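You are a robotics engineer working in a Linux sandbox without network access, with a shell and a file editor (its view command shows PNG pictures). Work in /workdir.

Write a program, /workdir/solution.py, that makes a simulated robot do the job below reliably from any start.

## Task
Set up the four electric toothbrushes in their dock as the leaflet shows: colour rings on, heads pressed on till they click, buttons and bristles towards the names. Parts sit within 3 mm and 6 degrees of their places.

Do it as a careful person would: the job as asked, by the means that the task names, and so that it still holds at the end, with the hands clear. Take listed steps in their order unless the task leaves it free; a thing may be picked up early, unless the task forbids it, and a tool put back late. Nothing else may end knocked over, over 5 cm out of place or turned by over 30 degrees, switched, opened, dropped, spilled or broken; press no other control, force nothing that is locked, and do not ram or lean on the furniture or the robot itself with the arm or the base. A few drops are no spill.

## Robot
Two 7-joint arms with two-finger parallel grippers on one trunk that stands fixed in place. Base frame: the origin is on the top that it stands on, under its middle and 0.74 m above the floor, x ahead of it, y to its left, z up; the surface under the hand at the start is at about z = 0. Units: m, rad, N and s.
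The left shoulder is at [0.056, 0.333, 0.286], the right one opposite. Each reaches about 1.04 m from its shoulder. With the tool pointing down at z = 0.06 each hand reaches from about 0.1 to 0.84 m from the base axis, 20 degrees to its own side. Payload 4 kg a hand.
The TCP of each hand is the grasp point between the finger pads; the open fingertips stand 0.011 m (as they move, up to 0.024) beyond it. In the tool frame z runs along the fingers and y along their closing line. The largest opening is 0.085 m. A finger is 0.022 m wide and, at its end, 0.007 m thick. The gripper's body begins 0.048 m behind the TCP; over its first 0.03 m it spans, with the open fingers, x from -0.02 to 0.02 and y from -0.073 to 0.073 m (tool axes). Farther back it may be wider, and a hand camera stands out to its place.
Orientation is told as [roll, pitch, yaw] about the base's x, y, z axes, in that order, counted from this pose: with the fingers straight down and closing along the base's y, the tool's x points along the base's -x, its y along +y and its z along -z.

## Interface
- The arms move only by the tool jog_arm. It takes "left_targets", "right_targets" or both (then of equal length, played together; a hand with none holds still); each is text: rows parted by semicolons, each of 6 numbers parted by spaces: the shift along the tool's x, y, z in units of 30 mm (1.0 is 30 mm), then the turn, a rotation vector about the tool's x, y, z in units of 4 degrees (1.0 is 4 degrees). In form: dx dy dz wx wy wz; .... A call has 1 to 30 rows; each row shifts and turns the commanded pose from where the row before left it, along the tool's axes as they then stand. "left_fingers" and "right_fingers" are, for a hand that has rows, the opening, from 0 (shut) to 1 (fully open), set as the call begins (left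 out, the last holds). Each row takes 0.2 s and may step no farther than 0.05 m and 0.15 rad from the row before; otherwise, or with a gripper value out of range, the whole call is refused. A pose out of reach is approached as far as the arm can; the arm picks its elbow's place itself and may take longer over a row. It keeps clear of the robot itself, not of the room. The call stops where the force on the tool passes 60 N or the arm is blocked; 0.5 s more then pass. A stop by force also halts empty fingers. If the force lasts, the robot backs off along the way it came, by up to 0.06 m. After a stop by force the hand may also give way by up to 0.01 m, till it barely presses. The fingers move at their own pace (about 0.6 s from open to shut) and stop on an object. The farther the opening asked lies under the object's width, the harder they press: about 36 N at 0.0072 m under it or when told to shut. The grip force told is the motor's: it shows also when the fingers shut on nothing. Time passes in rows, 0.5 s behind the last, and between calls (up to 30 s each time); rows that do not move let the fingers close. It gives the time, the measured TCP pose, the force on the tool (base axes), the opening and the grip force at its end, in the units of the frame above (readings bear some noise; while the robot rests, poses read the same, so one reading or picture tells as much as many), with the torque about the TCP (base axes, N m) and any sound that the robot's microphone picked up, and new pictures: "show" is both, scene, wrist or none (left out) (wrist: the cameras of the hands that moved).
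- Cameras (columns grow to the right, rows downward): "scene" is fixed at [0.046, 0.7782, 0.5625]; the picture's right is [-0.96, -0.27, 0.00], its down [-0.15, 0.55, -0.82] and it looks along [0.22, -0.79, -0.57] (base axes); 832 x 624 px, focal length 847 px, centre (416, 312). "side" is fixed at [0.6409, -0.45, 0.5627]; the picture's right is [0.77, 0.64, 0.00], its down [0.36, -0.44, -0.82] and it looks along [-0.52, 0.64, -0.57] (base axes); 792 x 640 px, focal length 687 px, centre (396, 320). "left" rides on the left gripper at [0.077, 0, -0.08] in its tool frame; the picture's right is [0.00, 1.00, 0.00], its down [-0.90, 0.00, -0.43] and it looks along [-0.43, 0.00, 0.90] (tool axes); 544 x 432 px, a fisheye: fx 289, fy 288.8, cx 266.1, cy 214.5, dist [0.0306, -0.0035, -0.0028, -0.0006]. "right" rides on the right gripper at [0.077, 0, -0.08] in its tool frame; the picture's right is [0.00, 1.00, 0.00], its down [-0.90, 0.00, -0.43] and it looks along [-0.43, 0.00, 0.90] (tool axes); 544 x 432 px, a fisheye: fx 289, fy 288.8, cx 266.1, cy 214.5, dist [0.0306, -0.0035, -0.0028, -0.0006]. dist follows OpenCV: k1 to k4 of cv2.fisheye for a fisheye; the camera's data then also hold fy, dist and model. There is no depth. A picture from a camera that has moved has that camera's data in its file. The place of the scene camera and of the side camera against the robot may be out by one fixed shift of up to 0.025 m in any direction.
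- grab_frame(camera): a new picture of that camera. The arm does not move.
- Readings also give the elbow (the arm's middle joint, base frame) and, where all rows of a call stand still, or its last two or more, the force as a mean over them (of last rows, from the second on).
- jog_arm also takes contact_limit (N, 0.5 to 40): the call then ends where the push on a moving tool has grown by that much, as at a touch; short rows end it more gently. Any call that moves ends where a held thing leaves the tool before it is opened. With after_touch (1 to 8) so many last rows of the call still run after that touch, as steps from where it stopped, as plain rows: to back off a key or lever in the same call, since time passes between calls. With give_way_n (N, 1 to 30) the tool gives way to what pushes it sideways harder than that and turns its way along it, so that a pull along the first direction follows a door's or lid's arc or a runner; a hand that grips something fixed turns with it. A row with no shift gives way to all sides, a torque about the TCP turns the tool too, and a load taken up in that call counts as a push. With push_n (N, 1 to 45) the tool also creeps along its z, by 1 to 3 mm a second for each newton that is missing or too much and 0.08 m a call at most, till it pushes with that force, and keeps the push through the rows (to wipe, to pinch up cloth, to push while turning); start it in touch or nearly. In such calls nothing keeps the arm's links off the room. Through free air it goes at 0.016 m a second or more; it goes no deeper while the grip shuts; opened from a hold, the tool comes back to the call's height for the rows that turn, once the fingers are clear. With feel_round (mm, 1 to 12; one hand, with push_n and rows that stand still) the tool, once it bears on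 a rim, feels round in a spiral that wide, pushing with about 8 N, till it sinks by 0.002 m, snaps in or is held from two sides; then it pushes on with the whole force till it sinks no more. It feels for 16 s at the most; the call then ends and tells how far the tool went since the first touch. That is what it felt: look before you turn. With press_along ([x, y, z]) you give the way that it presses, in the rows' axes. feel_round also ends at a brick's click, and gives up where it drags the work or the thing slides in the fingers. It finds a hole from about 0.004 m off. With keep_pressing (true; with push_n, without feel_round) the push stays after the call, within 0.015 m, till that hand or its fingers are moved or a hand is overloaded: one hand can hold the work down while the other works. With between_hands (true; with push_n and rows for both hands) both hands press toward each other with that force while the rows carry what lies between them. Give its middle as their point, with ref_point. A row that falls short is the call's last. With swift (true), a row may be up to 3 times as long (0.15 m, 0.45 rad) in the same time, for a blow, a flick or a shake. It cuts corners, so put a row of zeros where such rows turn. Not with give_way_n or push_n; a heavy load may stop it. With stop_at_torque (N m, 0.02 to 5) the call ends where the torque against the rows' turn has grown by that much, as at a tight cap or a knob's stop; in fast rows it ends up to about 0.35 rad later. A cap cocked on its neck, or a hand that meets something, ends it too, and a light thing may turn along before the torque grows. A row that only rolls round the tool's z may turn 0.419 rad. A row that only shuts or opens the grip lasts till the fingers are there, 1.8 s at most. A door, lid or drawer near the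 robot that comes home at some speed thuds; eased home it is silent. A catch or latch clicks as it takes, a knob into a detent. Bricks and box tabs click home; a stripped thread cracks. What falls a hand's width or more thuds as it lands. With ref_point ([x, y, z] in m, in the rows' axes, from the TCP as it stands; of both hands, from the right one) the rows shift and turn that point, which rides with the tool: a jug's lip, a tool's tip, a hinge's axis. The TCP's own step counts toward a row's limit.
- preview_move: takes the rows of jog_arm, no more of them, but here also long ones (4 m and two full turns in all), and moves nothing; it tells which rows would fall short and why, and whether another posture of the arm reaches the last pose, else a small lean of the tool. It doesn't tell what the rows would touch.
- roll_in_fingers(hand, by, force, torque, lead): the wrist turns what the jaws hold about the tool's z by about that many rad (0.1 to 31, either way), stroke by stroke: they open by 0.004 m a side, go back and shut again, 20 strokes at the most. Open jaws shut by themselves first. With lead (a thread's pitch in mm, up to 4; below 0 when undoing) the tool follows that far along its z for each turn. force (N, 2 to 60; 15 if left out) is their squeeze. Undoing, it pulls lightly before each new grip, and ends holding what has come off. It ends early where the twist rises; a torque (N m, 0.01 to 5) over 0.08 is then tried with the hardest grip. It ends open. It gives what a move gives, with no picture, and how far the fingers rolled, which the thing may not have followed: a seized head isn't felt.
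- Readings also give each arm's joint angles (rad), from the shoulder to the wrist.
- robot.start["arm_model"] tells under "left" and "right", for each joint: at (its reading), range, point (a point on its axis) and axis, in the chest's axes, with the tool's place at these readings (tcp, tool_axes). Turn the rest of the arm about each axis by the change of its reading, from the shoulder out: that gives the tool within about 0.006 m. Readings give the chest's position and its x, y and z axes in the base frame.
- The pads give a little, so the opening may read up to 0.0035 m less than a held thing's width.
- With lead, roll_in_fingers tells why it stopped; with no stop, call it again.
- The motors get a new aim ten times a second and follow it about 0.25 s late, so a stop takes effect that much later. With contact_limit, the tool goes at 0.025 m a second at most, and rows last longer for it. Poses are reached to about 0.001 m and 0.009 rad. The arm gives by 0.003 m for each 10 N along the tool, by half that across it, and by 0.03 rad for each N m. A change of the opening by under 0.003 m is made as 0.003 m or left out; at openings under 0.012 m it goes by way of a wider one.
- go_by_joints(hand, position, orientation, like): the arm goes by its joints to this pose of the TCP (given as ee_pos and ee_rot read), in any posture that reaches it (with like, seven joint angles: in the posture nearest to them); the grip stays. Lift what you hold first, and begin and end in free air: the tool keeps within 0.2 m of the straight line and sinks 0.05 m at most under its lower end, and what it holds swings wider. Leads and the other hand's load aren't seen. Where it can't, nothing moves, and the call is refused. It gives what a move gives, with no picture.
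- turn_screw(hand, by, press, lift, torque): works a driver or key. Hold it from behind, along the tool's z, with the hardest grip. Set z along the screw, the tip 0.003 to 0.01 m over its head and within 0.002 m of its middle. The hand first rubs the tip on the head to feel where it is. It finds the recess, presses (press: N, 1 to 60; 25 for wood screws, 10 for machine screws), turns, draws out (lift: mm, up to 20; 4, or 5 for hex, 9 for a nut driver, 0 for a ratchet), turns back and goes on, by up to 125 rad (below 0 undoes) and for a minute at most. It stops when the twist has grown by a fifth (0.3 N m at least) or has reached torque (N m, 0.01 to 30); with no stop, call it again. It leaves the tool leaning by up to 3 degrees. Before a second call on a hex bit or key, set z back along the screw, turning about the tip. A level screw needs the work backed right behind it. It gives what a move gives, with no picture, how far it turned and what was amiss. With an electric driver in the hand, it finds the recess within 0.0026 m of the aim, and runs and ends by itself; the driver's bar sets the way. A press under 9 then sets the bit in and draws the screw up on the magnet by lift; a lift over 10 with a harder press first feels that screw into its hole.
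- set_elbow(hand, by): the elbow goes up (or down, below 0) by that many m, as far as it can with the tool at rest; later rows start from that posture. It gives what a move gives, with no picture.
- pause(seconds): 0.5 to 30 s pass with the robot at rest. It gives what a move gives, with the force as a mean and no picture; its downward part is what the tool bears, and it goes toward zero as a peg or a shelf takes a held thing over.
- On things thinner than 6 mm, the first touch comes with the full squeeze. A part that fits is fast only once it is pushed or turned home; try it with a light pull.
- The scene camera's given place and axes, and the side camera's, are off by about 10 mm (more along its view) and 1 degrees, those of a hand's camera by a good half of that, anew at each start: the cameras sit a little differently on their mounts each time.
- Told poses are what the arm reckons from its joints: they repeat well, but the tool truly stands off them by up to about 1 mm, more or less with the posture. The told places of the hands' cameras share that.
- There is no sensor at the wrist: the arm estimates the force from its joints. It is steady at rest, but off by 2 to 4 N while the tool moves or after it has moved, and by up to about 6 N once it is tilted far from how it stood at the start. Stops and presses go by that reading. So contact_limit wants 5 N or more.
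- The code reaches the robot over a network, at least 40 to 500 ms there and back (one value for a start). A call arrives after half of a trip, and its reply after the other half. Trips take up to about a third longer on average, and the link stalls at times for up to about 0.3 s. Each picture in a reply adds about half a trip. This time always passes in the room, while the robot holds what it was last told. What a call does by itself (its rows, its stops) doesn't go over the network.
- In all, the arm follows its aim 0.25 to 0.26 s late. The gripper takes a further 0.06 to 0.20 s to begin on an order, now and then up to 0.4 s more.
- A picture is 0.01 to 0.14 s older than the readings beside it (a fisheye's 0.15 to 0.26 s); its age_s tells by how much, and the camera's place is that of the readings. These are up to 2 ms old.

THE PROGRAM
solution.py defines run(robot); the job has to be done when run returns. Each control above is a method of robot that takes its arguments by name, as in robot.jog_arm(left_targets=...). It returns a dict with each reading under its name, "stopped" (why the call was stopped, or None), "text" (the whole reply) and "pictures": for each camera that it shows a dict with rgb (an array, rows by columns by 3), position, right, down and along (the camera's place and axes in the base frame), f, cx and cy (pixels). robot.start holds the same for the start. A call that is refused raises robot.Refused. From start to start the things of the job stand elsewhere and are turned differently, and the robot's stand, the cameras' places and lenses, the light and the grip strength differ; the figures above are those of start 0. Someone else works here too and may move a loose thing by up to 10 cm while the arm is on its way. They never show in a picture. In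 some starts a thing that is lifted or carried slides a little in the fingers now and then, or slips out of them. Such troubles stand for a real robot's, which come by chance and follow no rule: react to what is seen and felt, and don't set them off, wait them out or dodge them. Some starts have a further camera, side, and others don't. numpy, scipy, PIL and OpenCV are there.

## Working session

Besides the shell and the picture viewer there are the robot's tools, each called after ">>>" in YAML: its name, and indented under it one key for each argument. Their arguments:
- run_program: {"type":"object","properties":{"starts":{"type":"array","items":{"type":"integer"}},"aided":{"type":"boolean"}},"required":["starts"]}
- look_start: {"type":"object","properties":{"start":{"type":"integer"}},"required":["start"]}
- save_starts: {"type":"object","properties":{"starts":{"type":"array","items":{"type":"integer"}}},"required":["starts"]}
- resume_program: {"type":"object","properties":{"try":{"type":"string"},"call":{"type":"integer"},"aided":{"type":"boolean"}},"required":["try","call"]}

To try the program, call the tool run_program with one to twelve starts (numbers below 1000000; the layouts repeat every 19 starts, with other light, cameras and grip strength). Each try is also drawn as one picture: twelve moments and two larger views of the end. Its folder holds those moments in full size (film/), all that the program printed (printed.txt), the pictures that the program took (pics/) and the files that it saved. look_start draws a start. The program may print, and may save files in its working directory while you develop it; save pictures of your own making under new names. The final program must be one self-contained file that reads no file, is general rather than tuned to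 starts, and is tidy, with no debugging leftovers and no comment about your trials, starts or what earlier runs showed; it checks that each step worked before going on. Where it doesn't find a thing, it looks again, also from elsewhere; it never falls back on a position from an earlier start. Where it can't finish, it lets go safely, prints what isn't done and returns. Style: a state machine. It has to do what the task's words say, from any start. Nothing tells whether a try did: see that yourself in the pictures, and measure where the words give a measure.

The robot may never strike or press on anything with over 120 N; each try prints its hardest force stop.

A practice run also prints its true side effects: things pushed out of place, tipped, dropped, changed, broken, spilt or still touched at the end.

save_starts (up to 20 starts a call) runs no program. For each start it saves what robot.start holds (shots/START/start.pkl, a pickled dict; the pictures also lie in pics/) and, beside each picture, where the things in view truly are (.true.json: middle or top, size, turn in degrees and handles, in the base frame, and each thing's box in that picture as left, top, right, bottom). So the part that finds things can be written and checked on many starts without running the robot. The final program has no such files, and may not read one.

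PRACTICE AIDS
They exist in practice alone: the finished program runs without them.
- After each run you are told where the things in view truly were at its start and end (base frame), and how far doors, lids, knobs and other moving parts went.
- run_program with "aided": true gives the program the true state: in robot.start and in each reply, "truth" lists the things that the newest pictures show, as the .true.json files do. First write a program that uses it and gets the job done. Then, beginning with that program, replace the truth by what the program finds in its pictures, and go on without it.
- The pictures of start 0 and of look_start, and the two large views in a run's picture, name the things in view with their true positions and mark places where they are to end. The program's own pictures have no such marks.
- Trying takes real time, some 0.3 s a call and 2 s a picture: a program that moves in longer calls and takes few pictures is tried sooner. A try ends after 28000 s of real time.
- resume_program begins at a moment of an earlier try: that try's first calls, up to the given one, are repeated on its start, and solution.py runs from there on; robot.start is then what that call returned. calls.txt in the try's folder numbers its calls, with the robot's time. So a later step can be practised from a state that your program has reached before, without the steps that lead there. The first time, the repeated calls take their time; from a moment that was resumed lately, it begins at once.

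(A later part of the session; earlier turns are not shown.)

```bash
cd /workdir; cat src/g_parts.py
```

```text
# ---------------------------------------------------------------- the parts

YAWS = np.radians(np.arange(0, 360, 15))
STEEP_PITCHES = np.radians([0, -15, 15, -30, 30, -45, 45, -60, 60])
FLAT_PITCHES = np.radians([-45, 45, -55, 55, -65, 65, -75, 75, -90, 90])
CROSS_PITCHES = np.concatenate([STEEP_PITCHES + math.pi / 2, STEEP_PITCHES - math.pi / 2])


def probe_table(*groups):
    """Probes as colours and rows of point, offset across the line of sight, and weight (below 0: not that colour)."""
    rows = [(colour, [*point, aside, weight]) for colour, points, offsets, weight in groups
            for point in points for aside in offsets]
    return np.array([colour for colour, _ in rows]), np.array([row for _, row in rows])


def on_axis(*heights):
    return np.outer(heights, UP)


class Part:
    """One of the things to be put in place; pose is where it was last seen.

    Each kind of part tells:
      bulk                  capsules along its axis (from, to, radius)
      span, balance         its length, and the height of its centre of mass
      hold, lying_holds     the heights at which it is taken when it stands and when it lies
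      width, opening, bite  its width there, how far the fingers open for it, and how deep their pads bite
      play                  how far it may swing in the fingers, about each of its axes
      seat                  the height of its seat over the socket's floor
      entry, snug           how far above the seat it can still be stuck, and how far above it is surely in
      perches               the heights above the seat at which it may come to rest
      twists                the cost of each of the YAWS as a twist in the seat
      rolls                 the turns about its axis that look different
      odds                  the odds that it stands on the table, stands on the dock or the holder, and lies
      outline, probes       its edges, and its colours as it stands and as it lies
    """

    rolls = perches = (0.0,)
    yaw_doubt, roll_doubt, worth_a_look = 0.0, 1e-4, False

    def __init__(self, slot):
        self.slot = slot
        self.pose = None
        self.lost, self.missed = True, False
        self.tries = 0
        self.doubted = []

    def settle(self, pose):
        """Notes the part at a new place."""
        self.pose, self.lost = pose, False
        self.views = []

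    def doubt(self):
        """Notes that the part was not borne out where it seemed to be."""
        self.doubted.append(self.middle)
        self.lost = True

    def gripped(self):
        """Notes that the fingers have shut on the part."""

    def released(self, pose):
        self.pose = pose

    def looseness(self, narrowing):
        """How far the part may have slid down (the likeliest first) and how far it may have swung about each axis,
        in fingers that have closed by that much since they took it."""
        return (0.0, 0.0025, 0.005, 0.008), self.play

    @property
    def radius(self):
        return self.bulk[0][2]

    @property
    def middle(self):
        return self.pose[0] + self.balance * self.pose[1][:, 2]

    @property
    def upright(self):
        return self.pose[1][2, 2] > 0.9

    @property
    def plumb(self):
        return self.pose[1][2, 2] > math.cos(math.radians(4))

    def capsules(self, pose):
        return [(pose[0] + low * pose[1][:, 2], pose[0] + high * pose[1][:, 2], radius)
                for low, high, radius in self.bulk]

    def lowest(self, pose):
        return min(min(start[2], end[2]) - radius for start, end, radius in self.capsules(pose))

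    def solid(self, pose):
        space = Space()
        for capsule in self.capsules(pose):
            space.add_capsule(*capsule)
        return space

    def spheres(self, pose):
        return np.array([[*centre, radius + 0.004] for start, end, radius in self.capsules(pose)
                         for centre in np.linspace(start, end, 2 + int(length(end - start) / 0.015))])

    def resemblance(self, views, positions, axes, upright, cover=None, alone=True):
        """How much the pictures look as if the part were at each pose, and how much of it they show, summed.

        With alone, the same shade of its colour beside the pose counts against it.
        """
        colours, table = self.probes if upright else self.lying_probes
        points = positions[:, None] + table[:, :3] @ inverse(axes)
        inside, outside = np.maximum(table[:, 4], 0), np.maximum(-table[:, 4], 0) * alone
        total, shown = np.zeros((2, len(positions)))
        for view in views:
            probes = points + table[:, 3:4] * unit(np.cross(points - view.place, axes[..., None, :, 2]))
            seen, tints, like = view.sees(probes), view.tints(probes), np.zeros(probes.shape[:2])
            if cover:
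                seen &= ~cover.hides(view.place, probes.reshape(-1, 3)).reshape(seen.shape)
            score = 1.0
            for colour in set(colours):
                mine = colours == colour
                like[:, mine] = likeness(tints[:, mine], colour)
                score = score * ((like * seen) @ (inside * mine)) / (seen @ (inside * mine) + 1e-6)
            spill = (like * seen) @ outside / np.maximum(seen @ outside, 1)
            if not upright:
                shade = (like * seen * tints[..., 2]) @ inside / ((like * seen) @ inside + 1e-6)
                same = like * ramp(0.2 - np.abs(tints[..., 2] - shade[:, None]), 0.2)
                same = np.where(view.shows(view.project(probes), 1), same * (0.5 + 0.5 * seen), 1)
                spill = 1.6 * same @ outside / max(outside.sum(), 1)
            share = seen @ inside / inside.sum()
            total += share * score * np.maximum(1 - spill, 0)
            shown += share
        return total, shown

    def likelihood(self, views, pose):
        """How much of a find is left, from 0 to 1, after a look for details that the probes leave out."""
        return 1.0

    def merit(self, fit):
        """How well the edges and the colours bear out a fit of the part."""
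        views = [edges.view for edges in fit.edges]
        colours = [self.resemblance(views, fit.pose[0][None], fit.pose[1], upright)[0] for upright in (True, False)]
        return fit.strength * math.sqrt(fit.support) * (1 + np.sum(colours) / len(views))

    def grips(self, anyhow):
        """The tool's poses in the part's frame, in rows by yaw, and the cost of each.

        With anyhow, they need not be fit for bringing a lying part upright.
        """
        up = self.pose[1][2]
        if self.upright:
            choices = YAWS, STEEP_PITCHES, [self.hold]
        elif anyhow:
            holds = self.balance + max(0.8 * self.balance - 0.004, 0) * np.array([0, -0.5, 0.5, -1, 1])
            choices = YAWS + math.atan2(up[1], up[0]), CROSS_PITCHES, holds
        else:
            choices = YAWS + math.atan2(up[1], up[0]), FLAT_PITCHES, self.lying_holds
        yaw, pitch, hold = grid(*choices).T.reshape(3, len(YAWS), -1)
        axes = tool_axes(yaw, pitch)
        ahead, aside, down = np.moveaxis(up @ axes, -1, 0)
        spare = (self.hold if self.upright else self.radius) - 0.002
        share = np.minimum(spare / (0.011 * np.abs(ahead) + self.bite * np.abs(down) + 1e-9), 1)
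        pad = np.stack([-0.011 * (1 - share) * np.sign(ahead.round(1)), 0 * share, 0.0235 - self.bite * share], -1)
        position = hold[..., None] * UP - apply(axes, pad)
        body = hand_spheres(self.opening)
        body = body[body[:, 2] < -0.05]
        centres = position[..., None, :] + body[:, :3] @ inverse(axes)
        clear = self.solid((np.zeros(3), np.eye(3))).distance(centres) > body[:, 3]
        usable = (np.abs(aside) < 0.2) & (down < -0.45) & clear.all(-1)
        slant = np.arccos(np.clip(-down, -1, 1)) if anyhow else np.abs(pitch)
        return (position, axes), np.where(usable, 2.0 * slant + (hold != hold[0, 0]), np.inf)


class Handle(Part):
    bulk = ((0.0135, 0.115, 0.0135), (0.115, 0.138, 0.0105), (0.138, 0.167, 0.004))
    span, balance, odds = SHAFT_TOP, 0.069, (1, 0.5, 1)
    hold, width, bite, opening = 0.111, 0.0256, 0.0065, 0.042
    lying_holds, play = (0.111, 0.058, 0.015), (0.008, 0.035, 0)
    seat, entry, snug = 0.0, RIM_TOP - DOCK_TOP, 0.010
    twists = np.where(YAWS == 0, 0, 6 + np.abs(wrap(YAWS)))
    outline = staticmethod(handle_outline)

    def __init__(self, slot):
        super().__init__(slot)
        colour = BRUSHES[slot][0]
        self.name = colour + " handle"
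        self.telltale = PANEL_STEPS[colour]
        self.moved_laden = False
        self.probes = probe_table((colour, on_axis(0.118, 0.130, 0.105, 0.022, 0.010), [0], 1),
                                  (colour, on_axis(0.045, 0.080), [-0.009, 0.009], 0.5),
                                  (colour, on_axis(0.020, 0.060, 0.110), [-0.021, 0.021], -1))
        self.lying_probes = probe_table((colour, on_axis(0.022, 0.116, 0.012, 0.126), [-0.004, 0.004], 1),
                                        (colour, on_axis(0.045, 0.069, 0.093), [-0.009, 0.009], 0.5),
                                        (colour, on_axis(0.020, 0.053, 0.085, 0.118), [-0.023, 0.023], -1),
                                        (colour, on_axis(-0.014, 0.152), [-0.008, 0.008], -1))

    def settle(self, pose):
        super().settle(pose)
        self.yaw_doubt = math.inf
        self.votes = np.zeros(len(YAWS))
        self.looks = 0

    def released(self, pose):
        """Its front is to be checked again where it now stands."""
        self.pose, self.looks = pose, 0
        self.yaw_doubt += 0.08
        self.votes *= min(1, 4 / max(self.votes.max(), 1))

    def looseness(self, narrowing):
        """The fingers close further as the handle's taper slides down between them."""
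        if narrowing < 0.0002:
            return (0.0,), self.play
        likeliest = np.interp(narrowing, (0.0007, 0.0012, 0.003), (0.0, 0.018, 0.025))
        return sorted(np.arange(0, 0.032, 0.003), key=lambda sag: abs(sag - likeliest)), (0.04, 0.04, 0)

    @property
    def worth_a_look(self):
        return self.upright and self.yaw_doubt > math.radians(2) and self.looks < 5

    def read_front(self, view, position, cover):
        """Takes in what a picture, which shows the handle at that position, tells of the way that it faces."""
        self.votes += self._votes(view, position, cover)
        best, distance = self.votes.argmax(), length(view.place - position - BUTTON[2] * self.pose[1][:, 2])
        if self.votes[best] < 3:
            self.yaw_doubt = math.inf
        if self.votes[best] < 3 or distance > 0.43:
            return
        if self.votes[best] > self.votes[[-1, 0, 1]].max() + 1 or math.isinf(self.yaw_doubt):
            self._spin(YAWS[best])
            self.votes, self.yaw_doubt = np.roll(self.votes, -best), 0.15
        axes = self.pose[1]
        fit = Fit(lambda eye: np.concatenate([handle_outline(eye), panel_outline(eye)]), (position, axes), [view],
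                  (0.001, 0.001, 0.001, 0.003, 0.003, 0.15), 1 / distance, cover, axes)
        panel = Fit(panel_outline, fit.pose, [view], (1e-5,) * 6, 1.5, cover)
        if panel.count >= 8 and panel.support > 0.55:
            spin, doubt = fit.change[5], math.hypot(fit.doubt[5], 0.01)
            share = self.yaw_doubt ** 2 / (self.yaw_doubt ** 2 + doubt ** 2)
            self._spin(share * spin)
            self.yaw_doubt = max(doubt * math.sqrt(share), abs(spin) * min(share, 1 - share), 0.015)

    def _spin(self, angle):
        self.pose = self.pose[0], self.pose[1] @ about_z(angle)

    def _votes(self, view, position, cover):
        """For each turn of the handle, how much the picture speaks for a panel there."""
        spokes = apply(self.pose[1] @ about_z(np.radians(np.arange(0, 360, 5))), FRONT)
        levels = np.outer([PANEL_TOP - 0.005, PANEL_TOP + 0.005], self.pose[1][:, 2])
        points = position + 0.0135 * spokes[:, None] + levels
        sight = view.place - points[:, 0]
        head_on = (unit(sight) * spokes).sum(1)
        hidden = cover.hides(view.place, points.reshape(-1, 3)).reshape(points.shape[:2]) | ~view.sees(points)
        plain = ~hidden.any(1) & (head_on > max(0.45 * head_on.max(), 0.14))
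        weight = plain * np.clip(0.5 * head_on / length(sight), 0, 1) ** 2
        contrast = (view.tints(points[:, 0]) - view.tints(points[:, 1])) @ self.telltale
        return ndimage.convolve1d(weight * np.clip(4 * (contrast - 1), -1, 1), np.ones(15), mode="wrap")[::3]


class Ring(Part):
    bulk = ((0.0039, 0.0041, RING_OUTER),)
    span, balance, odds = RING_HEIGHT, RING_HEIGHT / 2, (1, 0.9, 0.7)
    hold, width, bite, opening = 0.006, 0.0164, 0.0065, 0.030
    lying_holds, play = (RING_HEIGHT / 2,), (0.008, 0.07, 0)
    seat, entry, snug = SHOULDER, SHAFT_TOP - SHOULDER, 0.004
    twists = np.zeros(len(YAWS))
    outline = staticmethod(ring_outline)

    def __init__(self, slot):
        super().__init__(slot)
        colour = BRUSHES[slot][1]
        self.name = colour + " ring"
        self.probes = probe_table((colour, 0.0072 * circle(8) + 0.006 * UP, [0], 1),
                                  (colour, 0.018 * circle(8) + 0.004 * UP, [0], -1))
        self.lying_probes = probe_table((colour, 0.0072 * circle(8) + 0.004 * UP, [0], 1),
                                        (colour, on_axis(0.004), [-0.016, 0.016], -1),
                                        (colour, on_axis(-0.010, 0.018), [-0.004, 0.004], -1))


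class Head(Part):
    bulk = ((0.007, 0.060, 0.007), (0.068, 0.070, 0.0085))
    span, balance, odds = HEAD_LENGTH, HEAD_LENGTH / 2, (0.6, 0.4, 1)
    hold, width, bite, opening = DISC_AT, 0.0132, 0.0085, 0.026
    lying_holds, play = (0.018, 0.036), (0.05, 0.04, 0.15)
    seat, entry, snug = NECK_TOP, SHAFT_TOP - NECK_TOP, 0.017
    twists = np.where(YAWS == 0, 0, np.inf)
    rolls, perches = YAWS[::2], (0.0, 0.005, 0.010, 0.015)
    outline = staticmethod(head_outline)
    probes = probe_table(("bristle", on_axis(DISC_AT + 0.001) + 0.008 * FRONT, [-0.002, 0.002], 2),
                         ("white", on_axis(DISC_AT + 0.003), [-0.002, 0.002], 1),
                         ("white", on_axis(0.025, 0.050), [0], 0.5),
                         ("bristle", on_axis(DISC_AT) - 0.003 * FRONT, [-0.018, 0.018], -1))
    lying_probes = probe_table(("white", on_axis(0.020, 0.057, 0.011, 0.029, 0.038, 0.048), [0], 1),
                               ("white", on_axis(0.010, 0.029, 0.048, 0.067), [-0.013, 0.013], -1),
                               ("white", on_axis(-0.009, 0.086), [0], -1))

    def __init__(self, slot):
        super().__init__(slot)
        self.name = f"head of the {BRUSHES[slot][0]} brush"
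        self.pressed = self.home = False

    def settle(self, pose):
        super().settle(pose)
        self.roll_doubt = 0.3

    def gripped(self):
        self.pressed = self.home = False

    def released(self, pose):
        self.pose, self.roll_doubt = pose, 0.1

    def likelihood(self, views, pose):
        """Much that is white and thin looks like a lying head, but for the bristles."""
        tuft = compose(pose, (np.concatenate([0.005 * circle(12), 0.009 * circle(12)]) + DISC_AT * UP, np.eye(3)))[0]
        bristles = max((likeness(view.tints(tuft), "bristle") * view.sees(tuft)).max() for view in views)
        return 1.0 if self.upright else 0.45 + 0.55 * bristles

    def grips(self, anyhow):
        """A standing head is pinched by the edge of its disc, a lying one by its stem."""
        grips, cost = super().grips(anyhow)
        return grips, cost + np.where(self.upright & (np.abs(grips[1][..., 1] @ FRONT) > 0.1), np.inf, 0)
```

```bash
cd /workdir; sed -n 1,330p src/h_scene.py
```

```text
# ---------------------------------------------------------------- the scene

LEANS = 0.17 * circle(12)
MOST_TRIES = 20


def camera_mast():
    mast = Space()
    mast.add_capsule((0, 0, 0.09), (-0.17, 0, 0.8), 0.018)
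    mast.add_capsule((0, 0, 0.01), (0, 0, 0.02), 0.045)
    mast.add_box((-0.0175, 0, 0.075), np.eye(3), (0.0925, 0.03, 0.025))
    return mast


class Scene:
    """What is known of the table and the things on it."""

    def __init__(self, hands):
        self.hands = hands
        self.parts = [kind(slot) for kind in (Handle, Ring, Head) for slot in range(4)]
        self.held, self.ignored = None, []
        self.setbacks = 0
        self.dock = self.holder = self.table = None
        self.screens = camera_mast()
        self.room = Space()
        self.room.add_box((0.6, 0, 0), np.eye(3), (0.45, 1, 0.27))
        self.room.add_box((0.9, 0, 0), np.eye(3), (0.33, 1, 0.55))

    # ---- solid things

    def slabs(self, lowered=0.004):
        """The dock and the holder, a little lower than they are, so that the fingertips may come down to them."""
        space = Space()
        if self.dock:
            space.add_box(*self.dock, (*DOCK_HALF, DOCK_TOP - lowered))
            space.add_box(*self.holder, (*HOLDER_HALF, HOLDER_TOP - lowered))
            for socket in SOCKETS:
                for half in ((0.018, 0.007), (0.007, 0.018), (0.014, 0.014)):
                    space.add_box(*compose(self.dock, (socket, np.eye(3))), (*half, RIM_TOP - DOCK_TOP))
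            for peg in compose(self.holder, (PEGS, np.eye(3)))[0]:
                space.add_capsule(peg, peg + 0.014 * UP, 0.003)
        return space

    def others(self, *but):
        """The parts that stand about, but for the given ones."""
        return self.cover(self.held, *self.ignored, *but)

    def cover(self, *but):
        """The parts, held or not, that may hide the given ones."""
        return Space(*(part.solid(part.pose) for part in self.parts if not part.lost and part not in but))

    def without(self, handles):
        """The scene as it would be with those handles gone."""
        scene = copy.copy(self)
        scene.ignored = [part for handle in handles for part in (handle, *self.riders(handle))]
        return scene

    def obstacles(self, hand, *but, resting=True):
        """All that the hand has to keep clear of, with the other arm at rest or as it stands.

        A lost part that has not been searched for may have fallen into its seat. The hands do not go behind the mast.
        """
        space = Space(self.screens, self.room, self.slabs(), self.others(*but))
        space.add_box((-0.6, 0, 0), np.eye(3), (0.45, 0.15, 1.5))
        for part in self.parts:
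            if part.lost and not part.missed and self.dock and (not part.seat or self.seated(self.parts[part.slot])):
                seat = compose(self.dock, (SOCKETS[part.slot] + (part.seat + max(part.perches)) * UP, np.eye(3)))
                space = Space(space, part.solid(seat))
        other, = (each for each in self.hands if each is not hand)
        for start, end, radius in other.chain.links(other.rest if resting and not other.resting else other.joints):
            space.add_capsule(start, end, radius + 0.02 * (start[2] > 0.1))
        return space

    def columns(self):
        space = Space(self.screens)
        for hand in self.hands:
            space.add_capsule(*hand.chain.links(hand.rest)[0])
        return space

    # ---- taking in pictures

    def take(self, hand):
        """The hand's newest picture, with a note of what stood in its way."""
        view = hand.view
        view.arms = Space()
        for each in self.hands:
            for link in each.chain.links(each.joints)[:4 if each is hand else 6]:
                view.arms.add_capsule(*link)
        view.screen(Space(view.arms, self.screens))
        return view

    def chart(self, views):
        """Finds the furniture, and how the cameras sit on the hands; tells whether all was found."""
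        for hand in self.hands:
            sight_fingers([view for view in views if view.hand is hand])
        dock = find_dock(views, None, calibrating=True)
        leaflet, holder = find_leaflet(views, None), find_holder(views, None)
        if not (dock and leaflet and holder):
            return False
        self.dock, self.holder = dock, holder
        slope = np.array([0, LEAFLET_DEPTH, LEAFLET_TOP])
        tilt = turn((math.atan2(LEAFLET_TOP, LEAFLET_DEPTH), 0, 0))
        self.screens = camera_mast()
        self.screens.add_box(*compose(leaflet, (slope / 2 - 0.004 * tilt[:, 2], tilt)),
                             (LEAFLET_HALF, length(slope) / 2, 0.004))
        self.screens.add_box(*compose(leaflet, (-0.1 * FRONT, np.eye(3))), (LEAFLET_HALF, 0.1, 0.004))
        for view in views:
            view.screen(Space(view.arms, self.screens))
        self._chart_room(views, leaflet)
        return True

    def _chart_room(self, views, leaflet):
        """Notes the table, the wall behind it, and whatever else covers much of it, which is taken to be tall."""
        share, count = top_view(views, "table", 0.0)
        bare = largest_patch((share * count > 0.8) & (share > 0.3))
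        way, far = find_wall(bare, leaflet)
        across, behind, _ = np.moveaxis((CELLS - leaflet[0]) @ leaflet[1], -1, 0)
        tall = ~bare & (CELLS @ way > far - 0.35) & (Space(self.columns(), self.slabs()).distance(CELLS) > 0.06)
        tall &= (np.abs(across) > LEAFLET_HALF + 0.12) | (behind > 0.3)
        tall = cv2.morphologyEx(tall.astype(np.uint8), cv2.MORPH_OPEN, disc(0.035)) > 0
        gap = ndimage.distance_transform_edt(~tall) * CELL - 0.025
        reach = np.min([length(CELLS - hand.chain.foot) for hand in self.hands], 0)
        self.table = hull_of(bare) & (CELLS @ way < far - 0.02) & ~tall & (reach < 0.8)
        self.room = Space()
        self.room.fields = [lambda points: far - 0.01 - points @ way,
                            lambda points: np.maximum(gap[cell_of(points)], points[:, 2] - 0.55)]

    def ground(self, points):
        """The height of the table, the holder, the dock or a socket's rim under each point."""
        height = np.zeros(points.shape[:-1])
        blocks = [(self.holder, HOLDER_HALF, 0.018, HOLDER_TOP), (self.dock, DOCK_HALF, 0.027, DOCK_TOP)]
        blocks += [(compose(self.dock, (socket, np.eye(3))), (0.0186, 0.0186), 0.0186, RIM_TOP) for socket in SOCKETS]
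        for (position, axes), half, corner, top in blocks:
            beyond = np.abs((points - position) @ axes[:, :2]) - half + corner
            height[length(np.maximum(beyond, 0)) < corner] = top
        return height

    def laid(self, part, middles, yaws):
        """The poses in which the part lies on its two highest supports, with its middle over each point."""
        ways = about_z(yaws)[..., 0]
        steps = np.append(np.linspace(-1, -0.1, 6) * part.balance, np.linspace(0.1, 1, 6) * (part.span - part.balance))
        bulk = np.array(part.bulk)
        radii = np.interp(steps + part.balance, bulk[:, :2].ravel(), np.repeat(bulk[:, 2], 2))
        lift = self.ground(middles[:, None] + steps[:, None] * ways[:, None]) + radii
        behind, ahead = grid(np.arange(6), np.arange(6, 12)).T
        slope = (lift[:, ahead] - lift[:, behind]) / (steps[ahead] - steps[behind])
        height = lift[:, behind] - slope * steps[behind]
        best = np.arange(len(ways)), (height - 1e-3 * np.abs(slope)).argmax(1)
        axes = frame_along(unit(ways + np.outer(slope[best].clip(-0.5, 0.5), UP)))
        return np.column_stack([middles[:, :2], height[best]]) - part.balance * axes[..., 2], axes

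    def spots(self, views):
        """The places on the table, the dock and the holder where something may be."""
        share, count = top_view(views, "table", 0.0)
        odd = cv2.dilate(((share < 0.55) & (count > 0)).astype(np.uint8), disc(0.005)) > 0
        spots = CELLS[odd & self.table]
        spots = spots[np.minimum(self.columns().distance(spots), self.columns().distance(spots + 0.04 * UP)) > 0.005]
        return spots + np.outer(self.ground(spots), UP)

    def locate(self, part, views, spots):
        """Looks for a lost part in the seats made for it, on the table, on the dock and on the holder.

        Tells how sure the find is, from 0 to 1.
        """
        last, fallen = part.pose, part.pose is not None or part.tries > 1
        seen = [view.past(self.cover(part, self.parts[part.slot])) for view in views]
        found = [(0, None)]
        for odds, poses in self._seats(part, fallen):
            found += [(odds * sureness, pose) for sureness, pose in self._candidates(part, seen, *poses, alone=False)]
        for odds, seen, poses in self._haunts(part, views, spots, fallen):
            if max(sureness for sureness, _ in found) > (0.6 if fallen else 0.45):
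                break
            found += [(odds * sureness, pose) for sureness, pose in self._candidates(part, seen, *poses)]
        sureness, pose = max(found, key=lambda candidate: candidate[0])
        if sureness > 0.12:
            part.settle(pose)
            part.views, part.missed = views[-3:], False
        else:
            part.pose, part.lost = last, True
        return sureness

    def _seats(self, part, fallen):
        """The odds and the poses of the part on a peg, in a socket or on its handle, where it may also lean."""
        handle = self.parts[part.slot]
        if isinstance(part, Head):
            yield 1.0, every(compose(self.holder, (PEGS, np.eye(3)))[0], self.holder[1] @ about_z([0, math.pi]))
        if fallen and (part is handle or not handle.lost):
            places, axes = compose(self.dock, (SOCKETS, np.eye(3))) if part is handle else compose(
                handle.pose, (on_axis(*part.perches) + part.seat * UP, np.eye(3)))
            stances = axes @ about_z(part.rolls)
            yield 1.0, every(places, stances)
            yield 0.75 if part is handle else 1.0, every(places, np.concatenate(turn(LEANS)[:, None] @ stances))

    def _haunts(self, part, views, spots, fallen):
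        """Where else the part may be: the odds, the pictures as they count there, and the poses."""
        dots = Space()
        for dot in compose(self.dock, (DOTS, np.eye(3)))[0]:
            dots.add_capsule(dot, dot + 0.001 * UP, 0.005)
        on_table, on_slab, lying = part.odds
        for odds, level, cover in ((on_table, spots[:, 2] == 0, self.slabs(0.001)), (on_slab, spots[:, 2] > 0, dots)):
            seen = [view.past(Space(self.cover(part), cover)) for view in views]
            yield odds, seen, every(spots[level], about_z(part.rolls))
        if fallen:
            seen = [view.past(Space(self.cover(part), dots, self.slabs(0.008))) for view in views]
            positions, axes = self.laid(part, *every(spots, np.radians(np.arange(0, 180, 10))))
            colours, table = part.lying_probes
            ends = positions[:, None] + table[[0, 2], :3] @ inverse(axes)
            like = sum(likeness(view.tints(ends), colours[0]) * view.sees(ends) for view in seen).max(1)
            yield lying, seen, (positions[like > 0.4], axes[like > 0.4])

    def _candidates(self, part, views, positions, axes, alone=True):
        """The likeliest of the poses, refined, each with how sure it is (0 to 1)."""
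        def score(positions, axes):
            total, shown = part.resemblance(views, positions, axes, upright, alone=alone)
            return total / (shown + 0.15 * len(views) + 0.1)

        if not len(positions):
            return []
        upright, middles = axes[0, 2, 2] > 0.9, positions + part.balance * axes[..., 2]
        trust = 0.6 ** sum(length(middles - place) < 0.03 for place in part.doubted) * np.ones(len(middles))
        scores = trust * np.concatenate([score(positions[i:i + 5000], axes[i:i + 5000])
                                         for i in range(0, len(positions), 5000)])
        nearby = grid(*[np.arange(-2, 3) * CELL / 4] * 2, [0.0]) * alone
        found = []
        while len(found) < 6 and scores.max() > max([0.08] + [1.2 * sureness for sureness, _ in found]):
            best = scores.argmax()
            finer = score(positions[best] + nearby, axes[best])
            part.settle((positions[best] + nearby[finer > 0.95 * finer.max()].mean(0), axes[best]))
            fit = self.fit(part, views, 0.006)
            found.append((trust[best] * finer.max() * fit.support * part.likelihood(views, fit.pose), fit.pose))
            scores[length((middles - middles[best])[:, :2]) < 0.025] = 0
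        return found

    def fit(self, part, views, doubt):
        """The part's pose where it rests, as the pictures' edges tell it."""
        reach = np.clip(250 * doubt / min(length(view.place - part.middle) for view in views), 2, 10)
        cover = Space(self.cover(part), self.columns())
        if not part.upright:
            return self._fit_lying(part, views, doubt, reach, cover)
        if isinstance(part, Head) and part.pose[0][2] > SHOULDER:
            return self._fit_perched(part, views, reach, cover)
        lean = 0.003 if part.plumb else 0.05
        spread = doubt, doubt, 0.0005, lean, lean, part.roll_doubt
        fits = []
        for shift in (0 * UP, *(doubt * circle(6))):
            pose = part.pose[0] + shift, part.pose[1]
            fits.append(Fit(part.outline, pose, views, spread, reach, cover, pivot=part.middle + shift))
            if fits[0].support > 0.55:
                break
        return max(fits, key=lambda fit: fit.strength * (1.15 if fit is fits[0] else 1))

    def _fit_perched(self, head, views, reach, cover):
        """Tries a head that is on its shaft leaning every way."""
        position = np.append(self.goal(head)[0][:2], head.pose[0][2])
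        leans = turn(np.concatenate([[0 * UP], 0.07 * circle(6), 0.15 * circle(12)]))
        spread = 0.0007, 0.0007, 0.002, 0.03, 0.03, head.roll_doubt
        return max((Fit(head.outline, (position, axes), views, spread, min(reach, 4), cover)
                    for axes in (head.pose[1], *leans @ about_z(yaw_of(head.pose[1])))), key=head.merit)

    def _fit_lying(self, part, views, doubt, reach, cover):
        """Tries a lying part slid along and rolled, and either way round unless it is well known.

        Pictures from several sides may also tell that it leans on something other than the dock or the holder.
        """
        def attempt(pose, rise):
            spread = doubt, rise, doubt, rise / part.balance, 0.03 + 0.4 * doubt / part.balance, part.roll_doubt
            return Fit(part.outline, pose, views, spread, reach, cover, frame_along(pose[1][:, 2]),
                       pose[0] + part.balance * pose[1][:, 2])

        way = part.pose[1][:, 2]
        slides, flips = grid(np.array([0, -0.08, 0.08]) * part.span, [0, math.pi] if doubt > 0.003 else [0]).T
        positions, frames = self.laid(part, part.middle + np.outer(slides, way), math.atan2(way[1], way[0]) + flips)
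        rises = 0.001 + 0.15 * np.abs(positions[:, 2] + part.balance * frames[:, 2, 2] - part.radius)
        best = max((attempt((position, axes @ about_z(roll)), rise)
                    for position, axes, rise in zip(positions, frames, rises) for roll in part.rolls[::3]),
                   key=part.merit)
        if len(views) > 1:
            free = max((attempt(pose, 0.008) for pose in (part.pose, best.pose)), key=part.merit)
            if part.merit(free) > 1.2 * part.merit(best) and part.lowest(free.pose) > -0.002:
                return free
        return best

    def measure(self, part, view, doubt=0.006, stays=False):
        """Refines the part's pose, or with stays only its turn; tells whether the picture bore the part out.

        The answer is None where the picture shows too little of it, or too pale edges, to tell.
        """
        views = [view] if part.upright else part.views[-2:] + [view]
        fit = self.fit(part, views, doubt)
        newest = fit.agrees[len(fit.agrees) - len(fit.edges[-1].points):]
        if newest.sum() < max(20, 0.35 * len(newest)):
            pale = isinstance(part, Head) and part.upright and self._colours(part, view) > 0.6
            return False if len(newest) > 40 and not pale else None
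        part.views = views
        if not stays:
            part.pose = fit.pose
        if isinstance(part, Handle) and part.upright:
            part.read_front(view, fit.pose[0], self.cover(part))
        elif isinstance(part, Head) and part.upright:
            part.roll_doubt = max(fit.doubt[5], 0.06)
        return True

    def measure_dock(self, view):
        """Refines the dock's pose on one picture, or finds it anew; the answer is like that of measure."""
        fit = Fit(lambda eye: np.concatenate([dock_outline(eye), dock_body_outline(eye)]), self.dock, [view],
                  (0.004, 0.004, 0.0003, 0.001, 0.001, 0.02), 5, self.cover())
        dock = fit.pose if fit.support > 0.35 and fit.count > 20 else find_dock([view], self.cover())
        self._move_dock(dock or self.dock)
        return True if dock else False if fit.shown > 90 else None

    def _move_dock(self, dock):
        """Notes the dock's new pose; what is seated in it goes along."""
        motion = compose(dock, undo(self.dock))
        for part in [part for part in self.parts if self.seated(part) and part is not self.held]:
            part.pose = compose(motion, part.pose)
        self.dock = dock

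    def measure_seated(self, handle, view):
        """Refines where a handle stands within the little play that its socket leaves it."""
        socket = self.goal(handle)[0]
        handle.pose = Fit(handle_outline, (socket, about_z(yaw_of(handle.pose[1]))), [view],
                          (0.0007, 0.0007, 0.0003, 0.002, 0.002, 1e-4), 2.5, self.cover(handle)).pose

    def follow_slabs(self, views):
        """Finds the dock and the holder anew if the pictures show that they are not where they were."""
        if self._gone(dock_outline, self.dock, views):
            self._move_dock(find_dock(views, self.cover()) or self.dock)
        if self._gone(holder_outline, self.holder, views):
```

```bash
cd /workdir; sed -n 331,640p src/h_scene.py
```

```text
            self.holder = find_holder(views, self.cover()) or self.holder

    def _gone(self, outline, pose, views):
        fit = Fit(outline, pose, views, FLAT, 3, self.cover())
        return fit.support < 0.35 and fit.shown > 30

    def observe(self, view):
        """Marks the parts as lost that the picture should show but does not; tells whether all are there."""
        missing = [part for part in self.parts if not part.lost and part is not self.held and self._absent(part, view)]
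        for part in missing:
            part.lost = True
        return not missing

    def _colours(self, part, view):
        """How well the colours at the part's place match its own, from 0 to 1; NaN where that is not in plain view."""
        cover = self.cover(part, self.parts[part.slot]) if self.seated(part) else self.cover(part)
        positions = part.pose[0] + grid([-0.003, 0, 0.003], [-0.003, 0, 0.003], [0])
        total, shown = part.resemblance([view], positions, part.pose[1], part.upright, cover, alone=False)
        return (total / shown).max() if shown.min() > 0.7 else math.nan

    def _absent(self, part, view):
        """Whether the part's place is in plain view without its colours; glare may bleach those, so edges count too.

        A handle is there if its ring or its head is.
        """
        if length(part.pose[0] - view.place) > 0.45:
            return False
        if isinstance(part, Handle) and self.seated(part):
            if any(self.seated(top) and self._colours(top, view) > 0.4 for top in self.parts[part.slot + 4::4]):
                return False
            if self._askew(part, view):
                return True
        faded = self._colours(part, view) < 0.12
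        return faded and (isinstance(part, Ring) or self.fit(part, [view], 0.006).support < 0.5)

    def _askew(self, handle, view):
        """Whether a handle that is taken to stand plumb in its socket is seen to lean in it."""
        def fit(lean):
            spread = (0.001,) * 3 + (0.003 + length(lean) / 4,) * 2 + (1e-4,)
            return Fit(handle_outline, (handle.pose[0], turn(lean) @ handle.pose[1]), [view], spread, 5, cover)

        cover = Space(self.cover(*self.parts[handle.slot::4]), self.columns())
        plumb = fit(0 * UP)
        if plumb.support > 0.45 or plumb.shown < 60:
            return False
        best = max(map(fit, LEANS), key=lambda each: each.strength)
        return best.support > 0.45 and best.strength > 1.5 * plumb.strength and best.pose[1][2, 2] < 0.995

    # ---- goals

    def whim(self, shape):
        """Random costs that grow with the setbacks since the last progress, so that no failed plan is kept to."""
        return min(self.setbacks, 3) * RANDOM.uniform(size=shape)

    def goal(self, part):
        """Where the part belongs: rings and heads go by their handle as it stands."""
        socket = compose(self.dock, (SOCKETS[part.slot], np.eye(3)))
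        if not part.seat:
            return socket
        handle = self.parts[part.slot].pose or socket
        top = handle[0] + part.seat * handle[1][:, 2]
        return np.append(top[:2], socket[0][2] + part.seat), socket[1]

    def seated(self, part):
        if part.lost or not part.plumb:
            return False
        miss = part.pose[0] - self.goal(part)[0]
        return length(miss[:2]) < 0.009 and abs(miss[2]) < part.snug

    def riders(self, part):
        """The parts that sit on a handle, wherever it is."""
        tops = [top for top in self.parts[part.slot + 4::4] if not (part.seat or top.lost)]
        return [top for top in tops if from_segment(top.pose[0], *part.capsules(part.pose)[-1][:2]) < 0.009]

    def twist(self, part):
        return abs(wrap(yaw_of(part.pose[1]) - yaw_of(self.dock[1]))) if part.twists.any() else 0.0

    def done(self, part):
        if not self.seated(part):
            return False
        if isinstance(part, Handle):
            square = not part.worth_a_look and part.yaw_doubt < 1 and self.twist(part) < math.radians(3.5)
            return square or self.seated(self.parts[4 + part.slot]) and not part.moved_laden
        return isinstance(part, Ring) or part.home

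    def undone(self):
        return [part for part in self.parts if not self.done(part)]

    def due(self):
        """The parts whose turn it is: all handles first, then all rings, then all heads.

        A part that has been tried too often is left out, and so is what would go on top of it.
        """
        undone = self.undone()
        left = [top for part in undone if part.tries >= MOST_TRIES for top in self.parts[self.parts.index(part)::4]]
        open_ = [part for part in undone if part not in left]
        return [part for part in open_ if type(part) is type(open_[0])]

    def blocked(self, part):
        """Whether another part is in the way down to the part's goal."""
        others = self.others(*self.parts[part.slot::4])
        column = self.goal(part)[0] + on_axis(*np.arange(0.005, 0.2, 0.005))
        return bool(others.capsules) and others.distance(column).min() < part.radius

    def strays(self):
        """The parts that are on the dock but not in their seats."""
        return [part for part in self.parts if not (part.lost or self.seated(part)) and part.pose[0][2] < SHOULDER / 2
                and self.ground(np.array(part.capsules(part.pose)[0][:2])).max() >= DOCK_TOP]

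    def free_spot(self):
        """A clear place on the table, handy for both arms."""
        spots = CELLS[self.table][::5]
        clear = Space(self.columns(), self.room, self.slabs(), self.others()).distance(spots + 0.05 * UP)
        cost = length(spots - WORKPLACE) - 5 * np.minimum(clear, 0.12) + 0.03 * self.whim(len(spots))
        return spots[cost.argmin()], np.eye(3)

    def blind(self, tools, target, *but):
        """Whether the camera of a hand at each of the tool poses fails to see the target."""
        eyes, axes = compose(tools, (CAMERA_PLACE, CAMERA_AXES))
        across, down, ahead = np.moveaxis(apply(inverse(axes), target - eyes), -1, 0)
        hidden = Space(self.columns(), self.others(*but)).hides(target, eyes.reshape(-1, 3)).reshape(down.shape)
        return hidden | (np.abs(down + 0.1 * ahead) > 0.7 * ahead) | (np.abs(across) > ahead)


# ---------------------------------------------------------------- planning

class Station:
    """Tool poses at which a hand is to work: for each its cost, its way up, and the posture at the top of that.

    The way up is plumb, or else along one of the slants.
    """

    def __init__(self, hand, poses, wanted, foot, space, spheres, slants=()):
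        self.cost, self.lift = np.full(wanted.shape, np.inf), np.zeros(wanted.shape + (3,))
        self.top = np.zeros(wanted.shape + (7,))
        rises = {max(CRUISE - foot, LEAST_RISE): 0}
        rises.setdefault(LEAST_RISE, 2)
        for rise, extra in rises.items():
            for way in (UP, *slants):
                open_ = np.argwhere(wanted & (self.cost > extra + 3))
                cost, top = hand.chain.stations(*(each[tuple(open_.T)] for each in poses), rise * way, space, spheres)
                cost += extra + 0.5 * (way is not UP)
                better = cost < self.cost[tuple(open_.T)]
                index = tuple(open_[better].T)
                self.cost[index], self.top[index], self.lift[index] = cost[better], top[better], rise * way


class Reach:
    """The ways for a hand to come down on a part; a grip is the tool's pose in the part's frame."""

    leeway = 0.0

    def __init__(self, scene, hand, part, opening, grips, costs):
        self.hand, self.part, self.opening, self.grips = hand, part, opening, grips
        self.origin, self.lying = part.pose, not part.upright
        self.tools, self.spheres = compose(part.pose, grips), hand_spheres(opening, self.leeway)
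        overhung = part.middle[2] < 0.02 and camera_mast().distance(part.middle + 0.06 * UP) < 0.05
        self.station = Station(hand, self.tools, np.isfinite(costs), part.pose[0][2], scene.obstacles(hand, part),
                               self.spheres, WAYS_UP[1:] if overhung else ())
        self.costs = costs + self.station.cost + 2 * scene.blind(raised(self.tools, 0.05), part.middle, part)
        self.costs += hand.resting + scene.whim(costs.shape)

    def adopt(self, costs):
        """Decides on the cheapest of the grips."""
        best = np.unravel_index(costs.argmin(), costs.shape)
        self.cost, self.grip = costs[best], (self.grips[0][best], self.grips[1][best])
        self.top, self.lift = self.station.top[best], self.station.lift[best]
        return best

    def pick(self, height=0.0):
        """The tool's pose at the part as it is now seen, or that high on the way up from there.

        How a lying part is rolled makes no difference, nor which way round a ring stands on its edge.
        """
        position, axes = self.part.pose
        if isinstance(self.part, Ring) and axes[:, 2] @ self.origin[1][:, 2] < 0:
            position, axes = position + RING_HEIGHT * axes[:, 2], axes @ about_y(math.pi)
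        axes = axes @ about_z(-self.lying * yaw_of(self.origin[1].T @ axes))
        return compose((position + height * self.lift / self.lift[2], axes), self.grip)


class Transfer(Reach):
    """The best way for a hand to take a part and bring it to its goal, turned by one of the allowed twists.

    A lying head is only stood up on the table, from where it can be taken squarely.
    """

    def __init__(self, scene, hand, part, anyhow=False):
        opening = part.opening if part.upright else max(part.opening, 0.032)
        super().__init__(scene, hand, part, opening, *part.grips(anyhow))
        self.aside, self.flat = self.lying and isinstance(part, Head), False
        self.goal = scene.free_spot() if self.aside else scene.goal(part)
        self.twists = np.zeros(len(YAWS)) if self.lying or part.yaw_doubt > 1 else part.twists
        self.roll = self.lying * math.atan2(part.pose[1][2, 1], part.pose[1][2, 0])
        costs = self.costs
        if anyhow:
            self.set_aside(scene)
        else:
            handle, steps = scene.parts[part.slot], np.arange(len(YAWS))
            costs = costs[:, None] + self.twists[steps - steps[:, None]][..., None]
            tools = compose(self.end(0.0), self.grips)
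            wanted = np.isfinite(costs).any(0) & (self.aside or not scene.blocked(part))
            place = Station(hand, tools, wanted, self.goal[0][2], scene.obstacles(hand, part, handle), self.spheres)
            costs = (costs + place.cost + 2 * scene.blind(raised(tools, 0.03), self.goal[0], part, handle)).min(1)
        self.adopt(costs)

    def set_aside(self, scene):
        """Makes the goal a free spot, where the part is to stand or lie as it did where it was taken."""
        self.aside, self.flat = True, self.lying
        self.goal, self.twists = scene.free_spot(), RANDOM.uniform(size=len(YAWS))

    def end(self, twist):
        """The part's pose at the goal."""
        pose = self.goal[0], self.goal[1] @ about_z(twist - self.roll)
        if not self.flat:
            return pose
        axes = self.origin[1]
        foot = -self.part.balance * axes[:, 2] * (1, 1, 0) - self.part.lowest((np.zeros(3), axes)) * UP
        return compose(pose, (foot, axes))


class Removal(Transfer):
    """The best way for a hand to take a part anyhow and set it aside."""

    def __init__(self, scene, hand, part):
        super().__init__(scene, hand, part, anyhow=True)


class Sweeping(Reach):
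    """The best way for a hand to push a low part into the open, with its shut fingers just over the ground.

    The hand goes by touch, so it may pass closer to things.
    """

    leeway = 0.0025

    def __init__(self, scene, hand, part):
        space = scene.obstacles(hand, part)
        starts, strokes, worth = self._strokes(scene, part, space)
        index = RANDOM.choice(np.append(np.flatnonzero(np.isfinite(worth)), 0), 15000)
        yaw, lean, spin = RANDOM.uniform(size=(3, len(index))) * [[2 * math.pi], [1.15], [2 * math.pi]]
        axes, strokes = tool_axes(yaw, lean) @ about_z(spin), strokes[index]
        positions = starts[index] + np.outer(np.abs(axes[:, 2, :2]) @ (0.011, 0.007), UP) - FINGERTIP * axes[..., 2]
        askew = np.abs(apply(inverse(axes), unit(strokes))[:, :2]).min(1)
        costs = worth[index] + 2.0 * lean + 2.0 * askew
        for share, solid in ((0, part.solid(part.pose)), (0, space), (1, space), (0.66, space), (0.33, space)):
            open_ = np.isfinite(costs)
            room = solid.hand_room((positions + share * strokes)[open_], axes[open_], hand_spheres(0, self.leeway))
            costs[open_] += np.where(room > 0, 0, np.inf)
        costs[np.isfinite(costs).cumsum() > 600] = np.inf
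        super().__init__(scene, hand, part, 0.0, compose(undo(part.pose), (positions, axes)), costs)
        self.stroke = strokes[self.adopt(self.costs)]

    @staticmethod
    def _strokes(scene, part, space):
        """Where the fingertips may start, how they go from there, and the cost of where that leaves the part."""
        heading, far = grid(YAWS, (0.025, 0.05, 0.08)).T
        along = scene.dock[1][:, 0] if part.upright else part.pose[1][:, 2]
        ways = about_z(heading + math.atan2(along[1], along[0]))[..., 0]
        behind = np.arange(0.015, 0.14, 0.003)
        clear = part.solid(part.pose).distance(part.middle - behind[:, None, None] * ways) > 0.018
        starts = part.middle - behind[clear.argmax(0), None] * ways
        starts[:, 2] = scene.ground(starts) + 0.004
        body, shifts = part.spheres(part.pose), np.linspace(0, far, 9)[..., None] * ways
        gaps = Space(space, scene.columns()).distance(body[:, :3] + shifts[..., None, :]) - body[:, 3] + 0.004
        ends = part.middle + shifts[-1]
        free = (gaps > np.minimum(gaps[0], 0) - 0.003).all((0, 2)) & scene.table[cell_of(ends)]
        free &= gaps[-1].min(1) > np.minimum(gaps[0].min(1), 0.03) - 0.002
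        free &= (starts[:, 2] < part.middle[2] + 0.002) & (part.span < 0.02 or not part.upright)
        cost = 2 * np.exp(-gaps[-1].min(1) / 0.03) + 8 * np.exp(-gaps[-1] / 0.04).mean(1) + 5 * length(ends - WORKPLACE)
        cost += 0 if part.upright else np.abs(np.sin(2 * heading))
        return starts, (far + 0.008)[:, None] * ways, np.where(free, cost, np.inf)


class Vantage:
    """The best posture for a hand's camera to see a point from; merit rates the eye's places from 0 to 1."""

    def __init__(self, scene, hand, target, merit, cover):
        self.hand = hand
        yaw, away, height, pitch = grid(YAWS, (0.11, 0.17, 0.23, 0.38), (0.33, 0.38, 0.46), (-0.3, 0, 0.3)).T
        axes = tool_axes(yaw, pitch)
        eyes = target * (1, 1, 0) - away[:, None] * about_z(yaw)[..., 0] + height[:, None] * UP
        cost, postures = hand.chain.stations(eyes - axes @ CAMERA_PLACE, axes, 0 * UP, scene.obstacles(hand),
                                             hand_spheres(OPEN))
        askew = length(unit(target - eyes) - axes @ CAMERA_AXES[:, 2])
        cost += 8 * height + 4 * (away > 0.3) + 2 * (eyes[:, 0] < 0.05) + 6 * askew ** 2 - 7 * merit(eyes)
        cost += 8 * Space(cover, scene.columns()).hides(target, eyes)
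        cost += 0.1 * np.abs(postures - hand.joints).sum(1) + hand.resting + 0.5 * scene.whim(cost.shape)
        self.cost, self.posture = cost.min(), postures[cost.argmin()]


class Tamping:
    """The best way for a hand to push on the top of a head with its shut fingers."""

    def __init__(self, scene, hand, head):
        self.hand, self.part = hand, head
        yaw, pitch = grid(YAWS, STEEP_PITCHES[:5] / 1.5).T
        axes = tool_axes(yaw, pitch)
        grips = HEAD_LENGTH * UP - FINGERTIP * axes[..., 2], axes
        station = Station(hand, compose(scene.goal(head), grips), np.full(len(yaw), True), CRUISE,
                          scene.obstacles(hand, head), hand_spheres(0))
        cost = station.cost + 8 * np.abs(pitch) + hand.resting + scene.whim(pitch.shape)
        best = cost.argmin()
        self.cost, self.top, self.grip = cost[best], station.top[best], (grips[0][best], axes[best])
```

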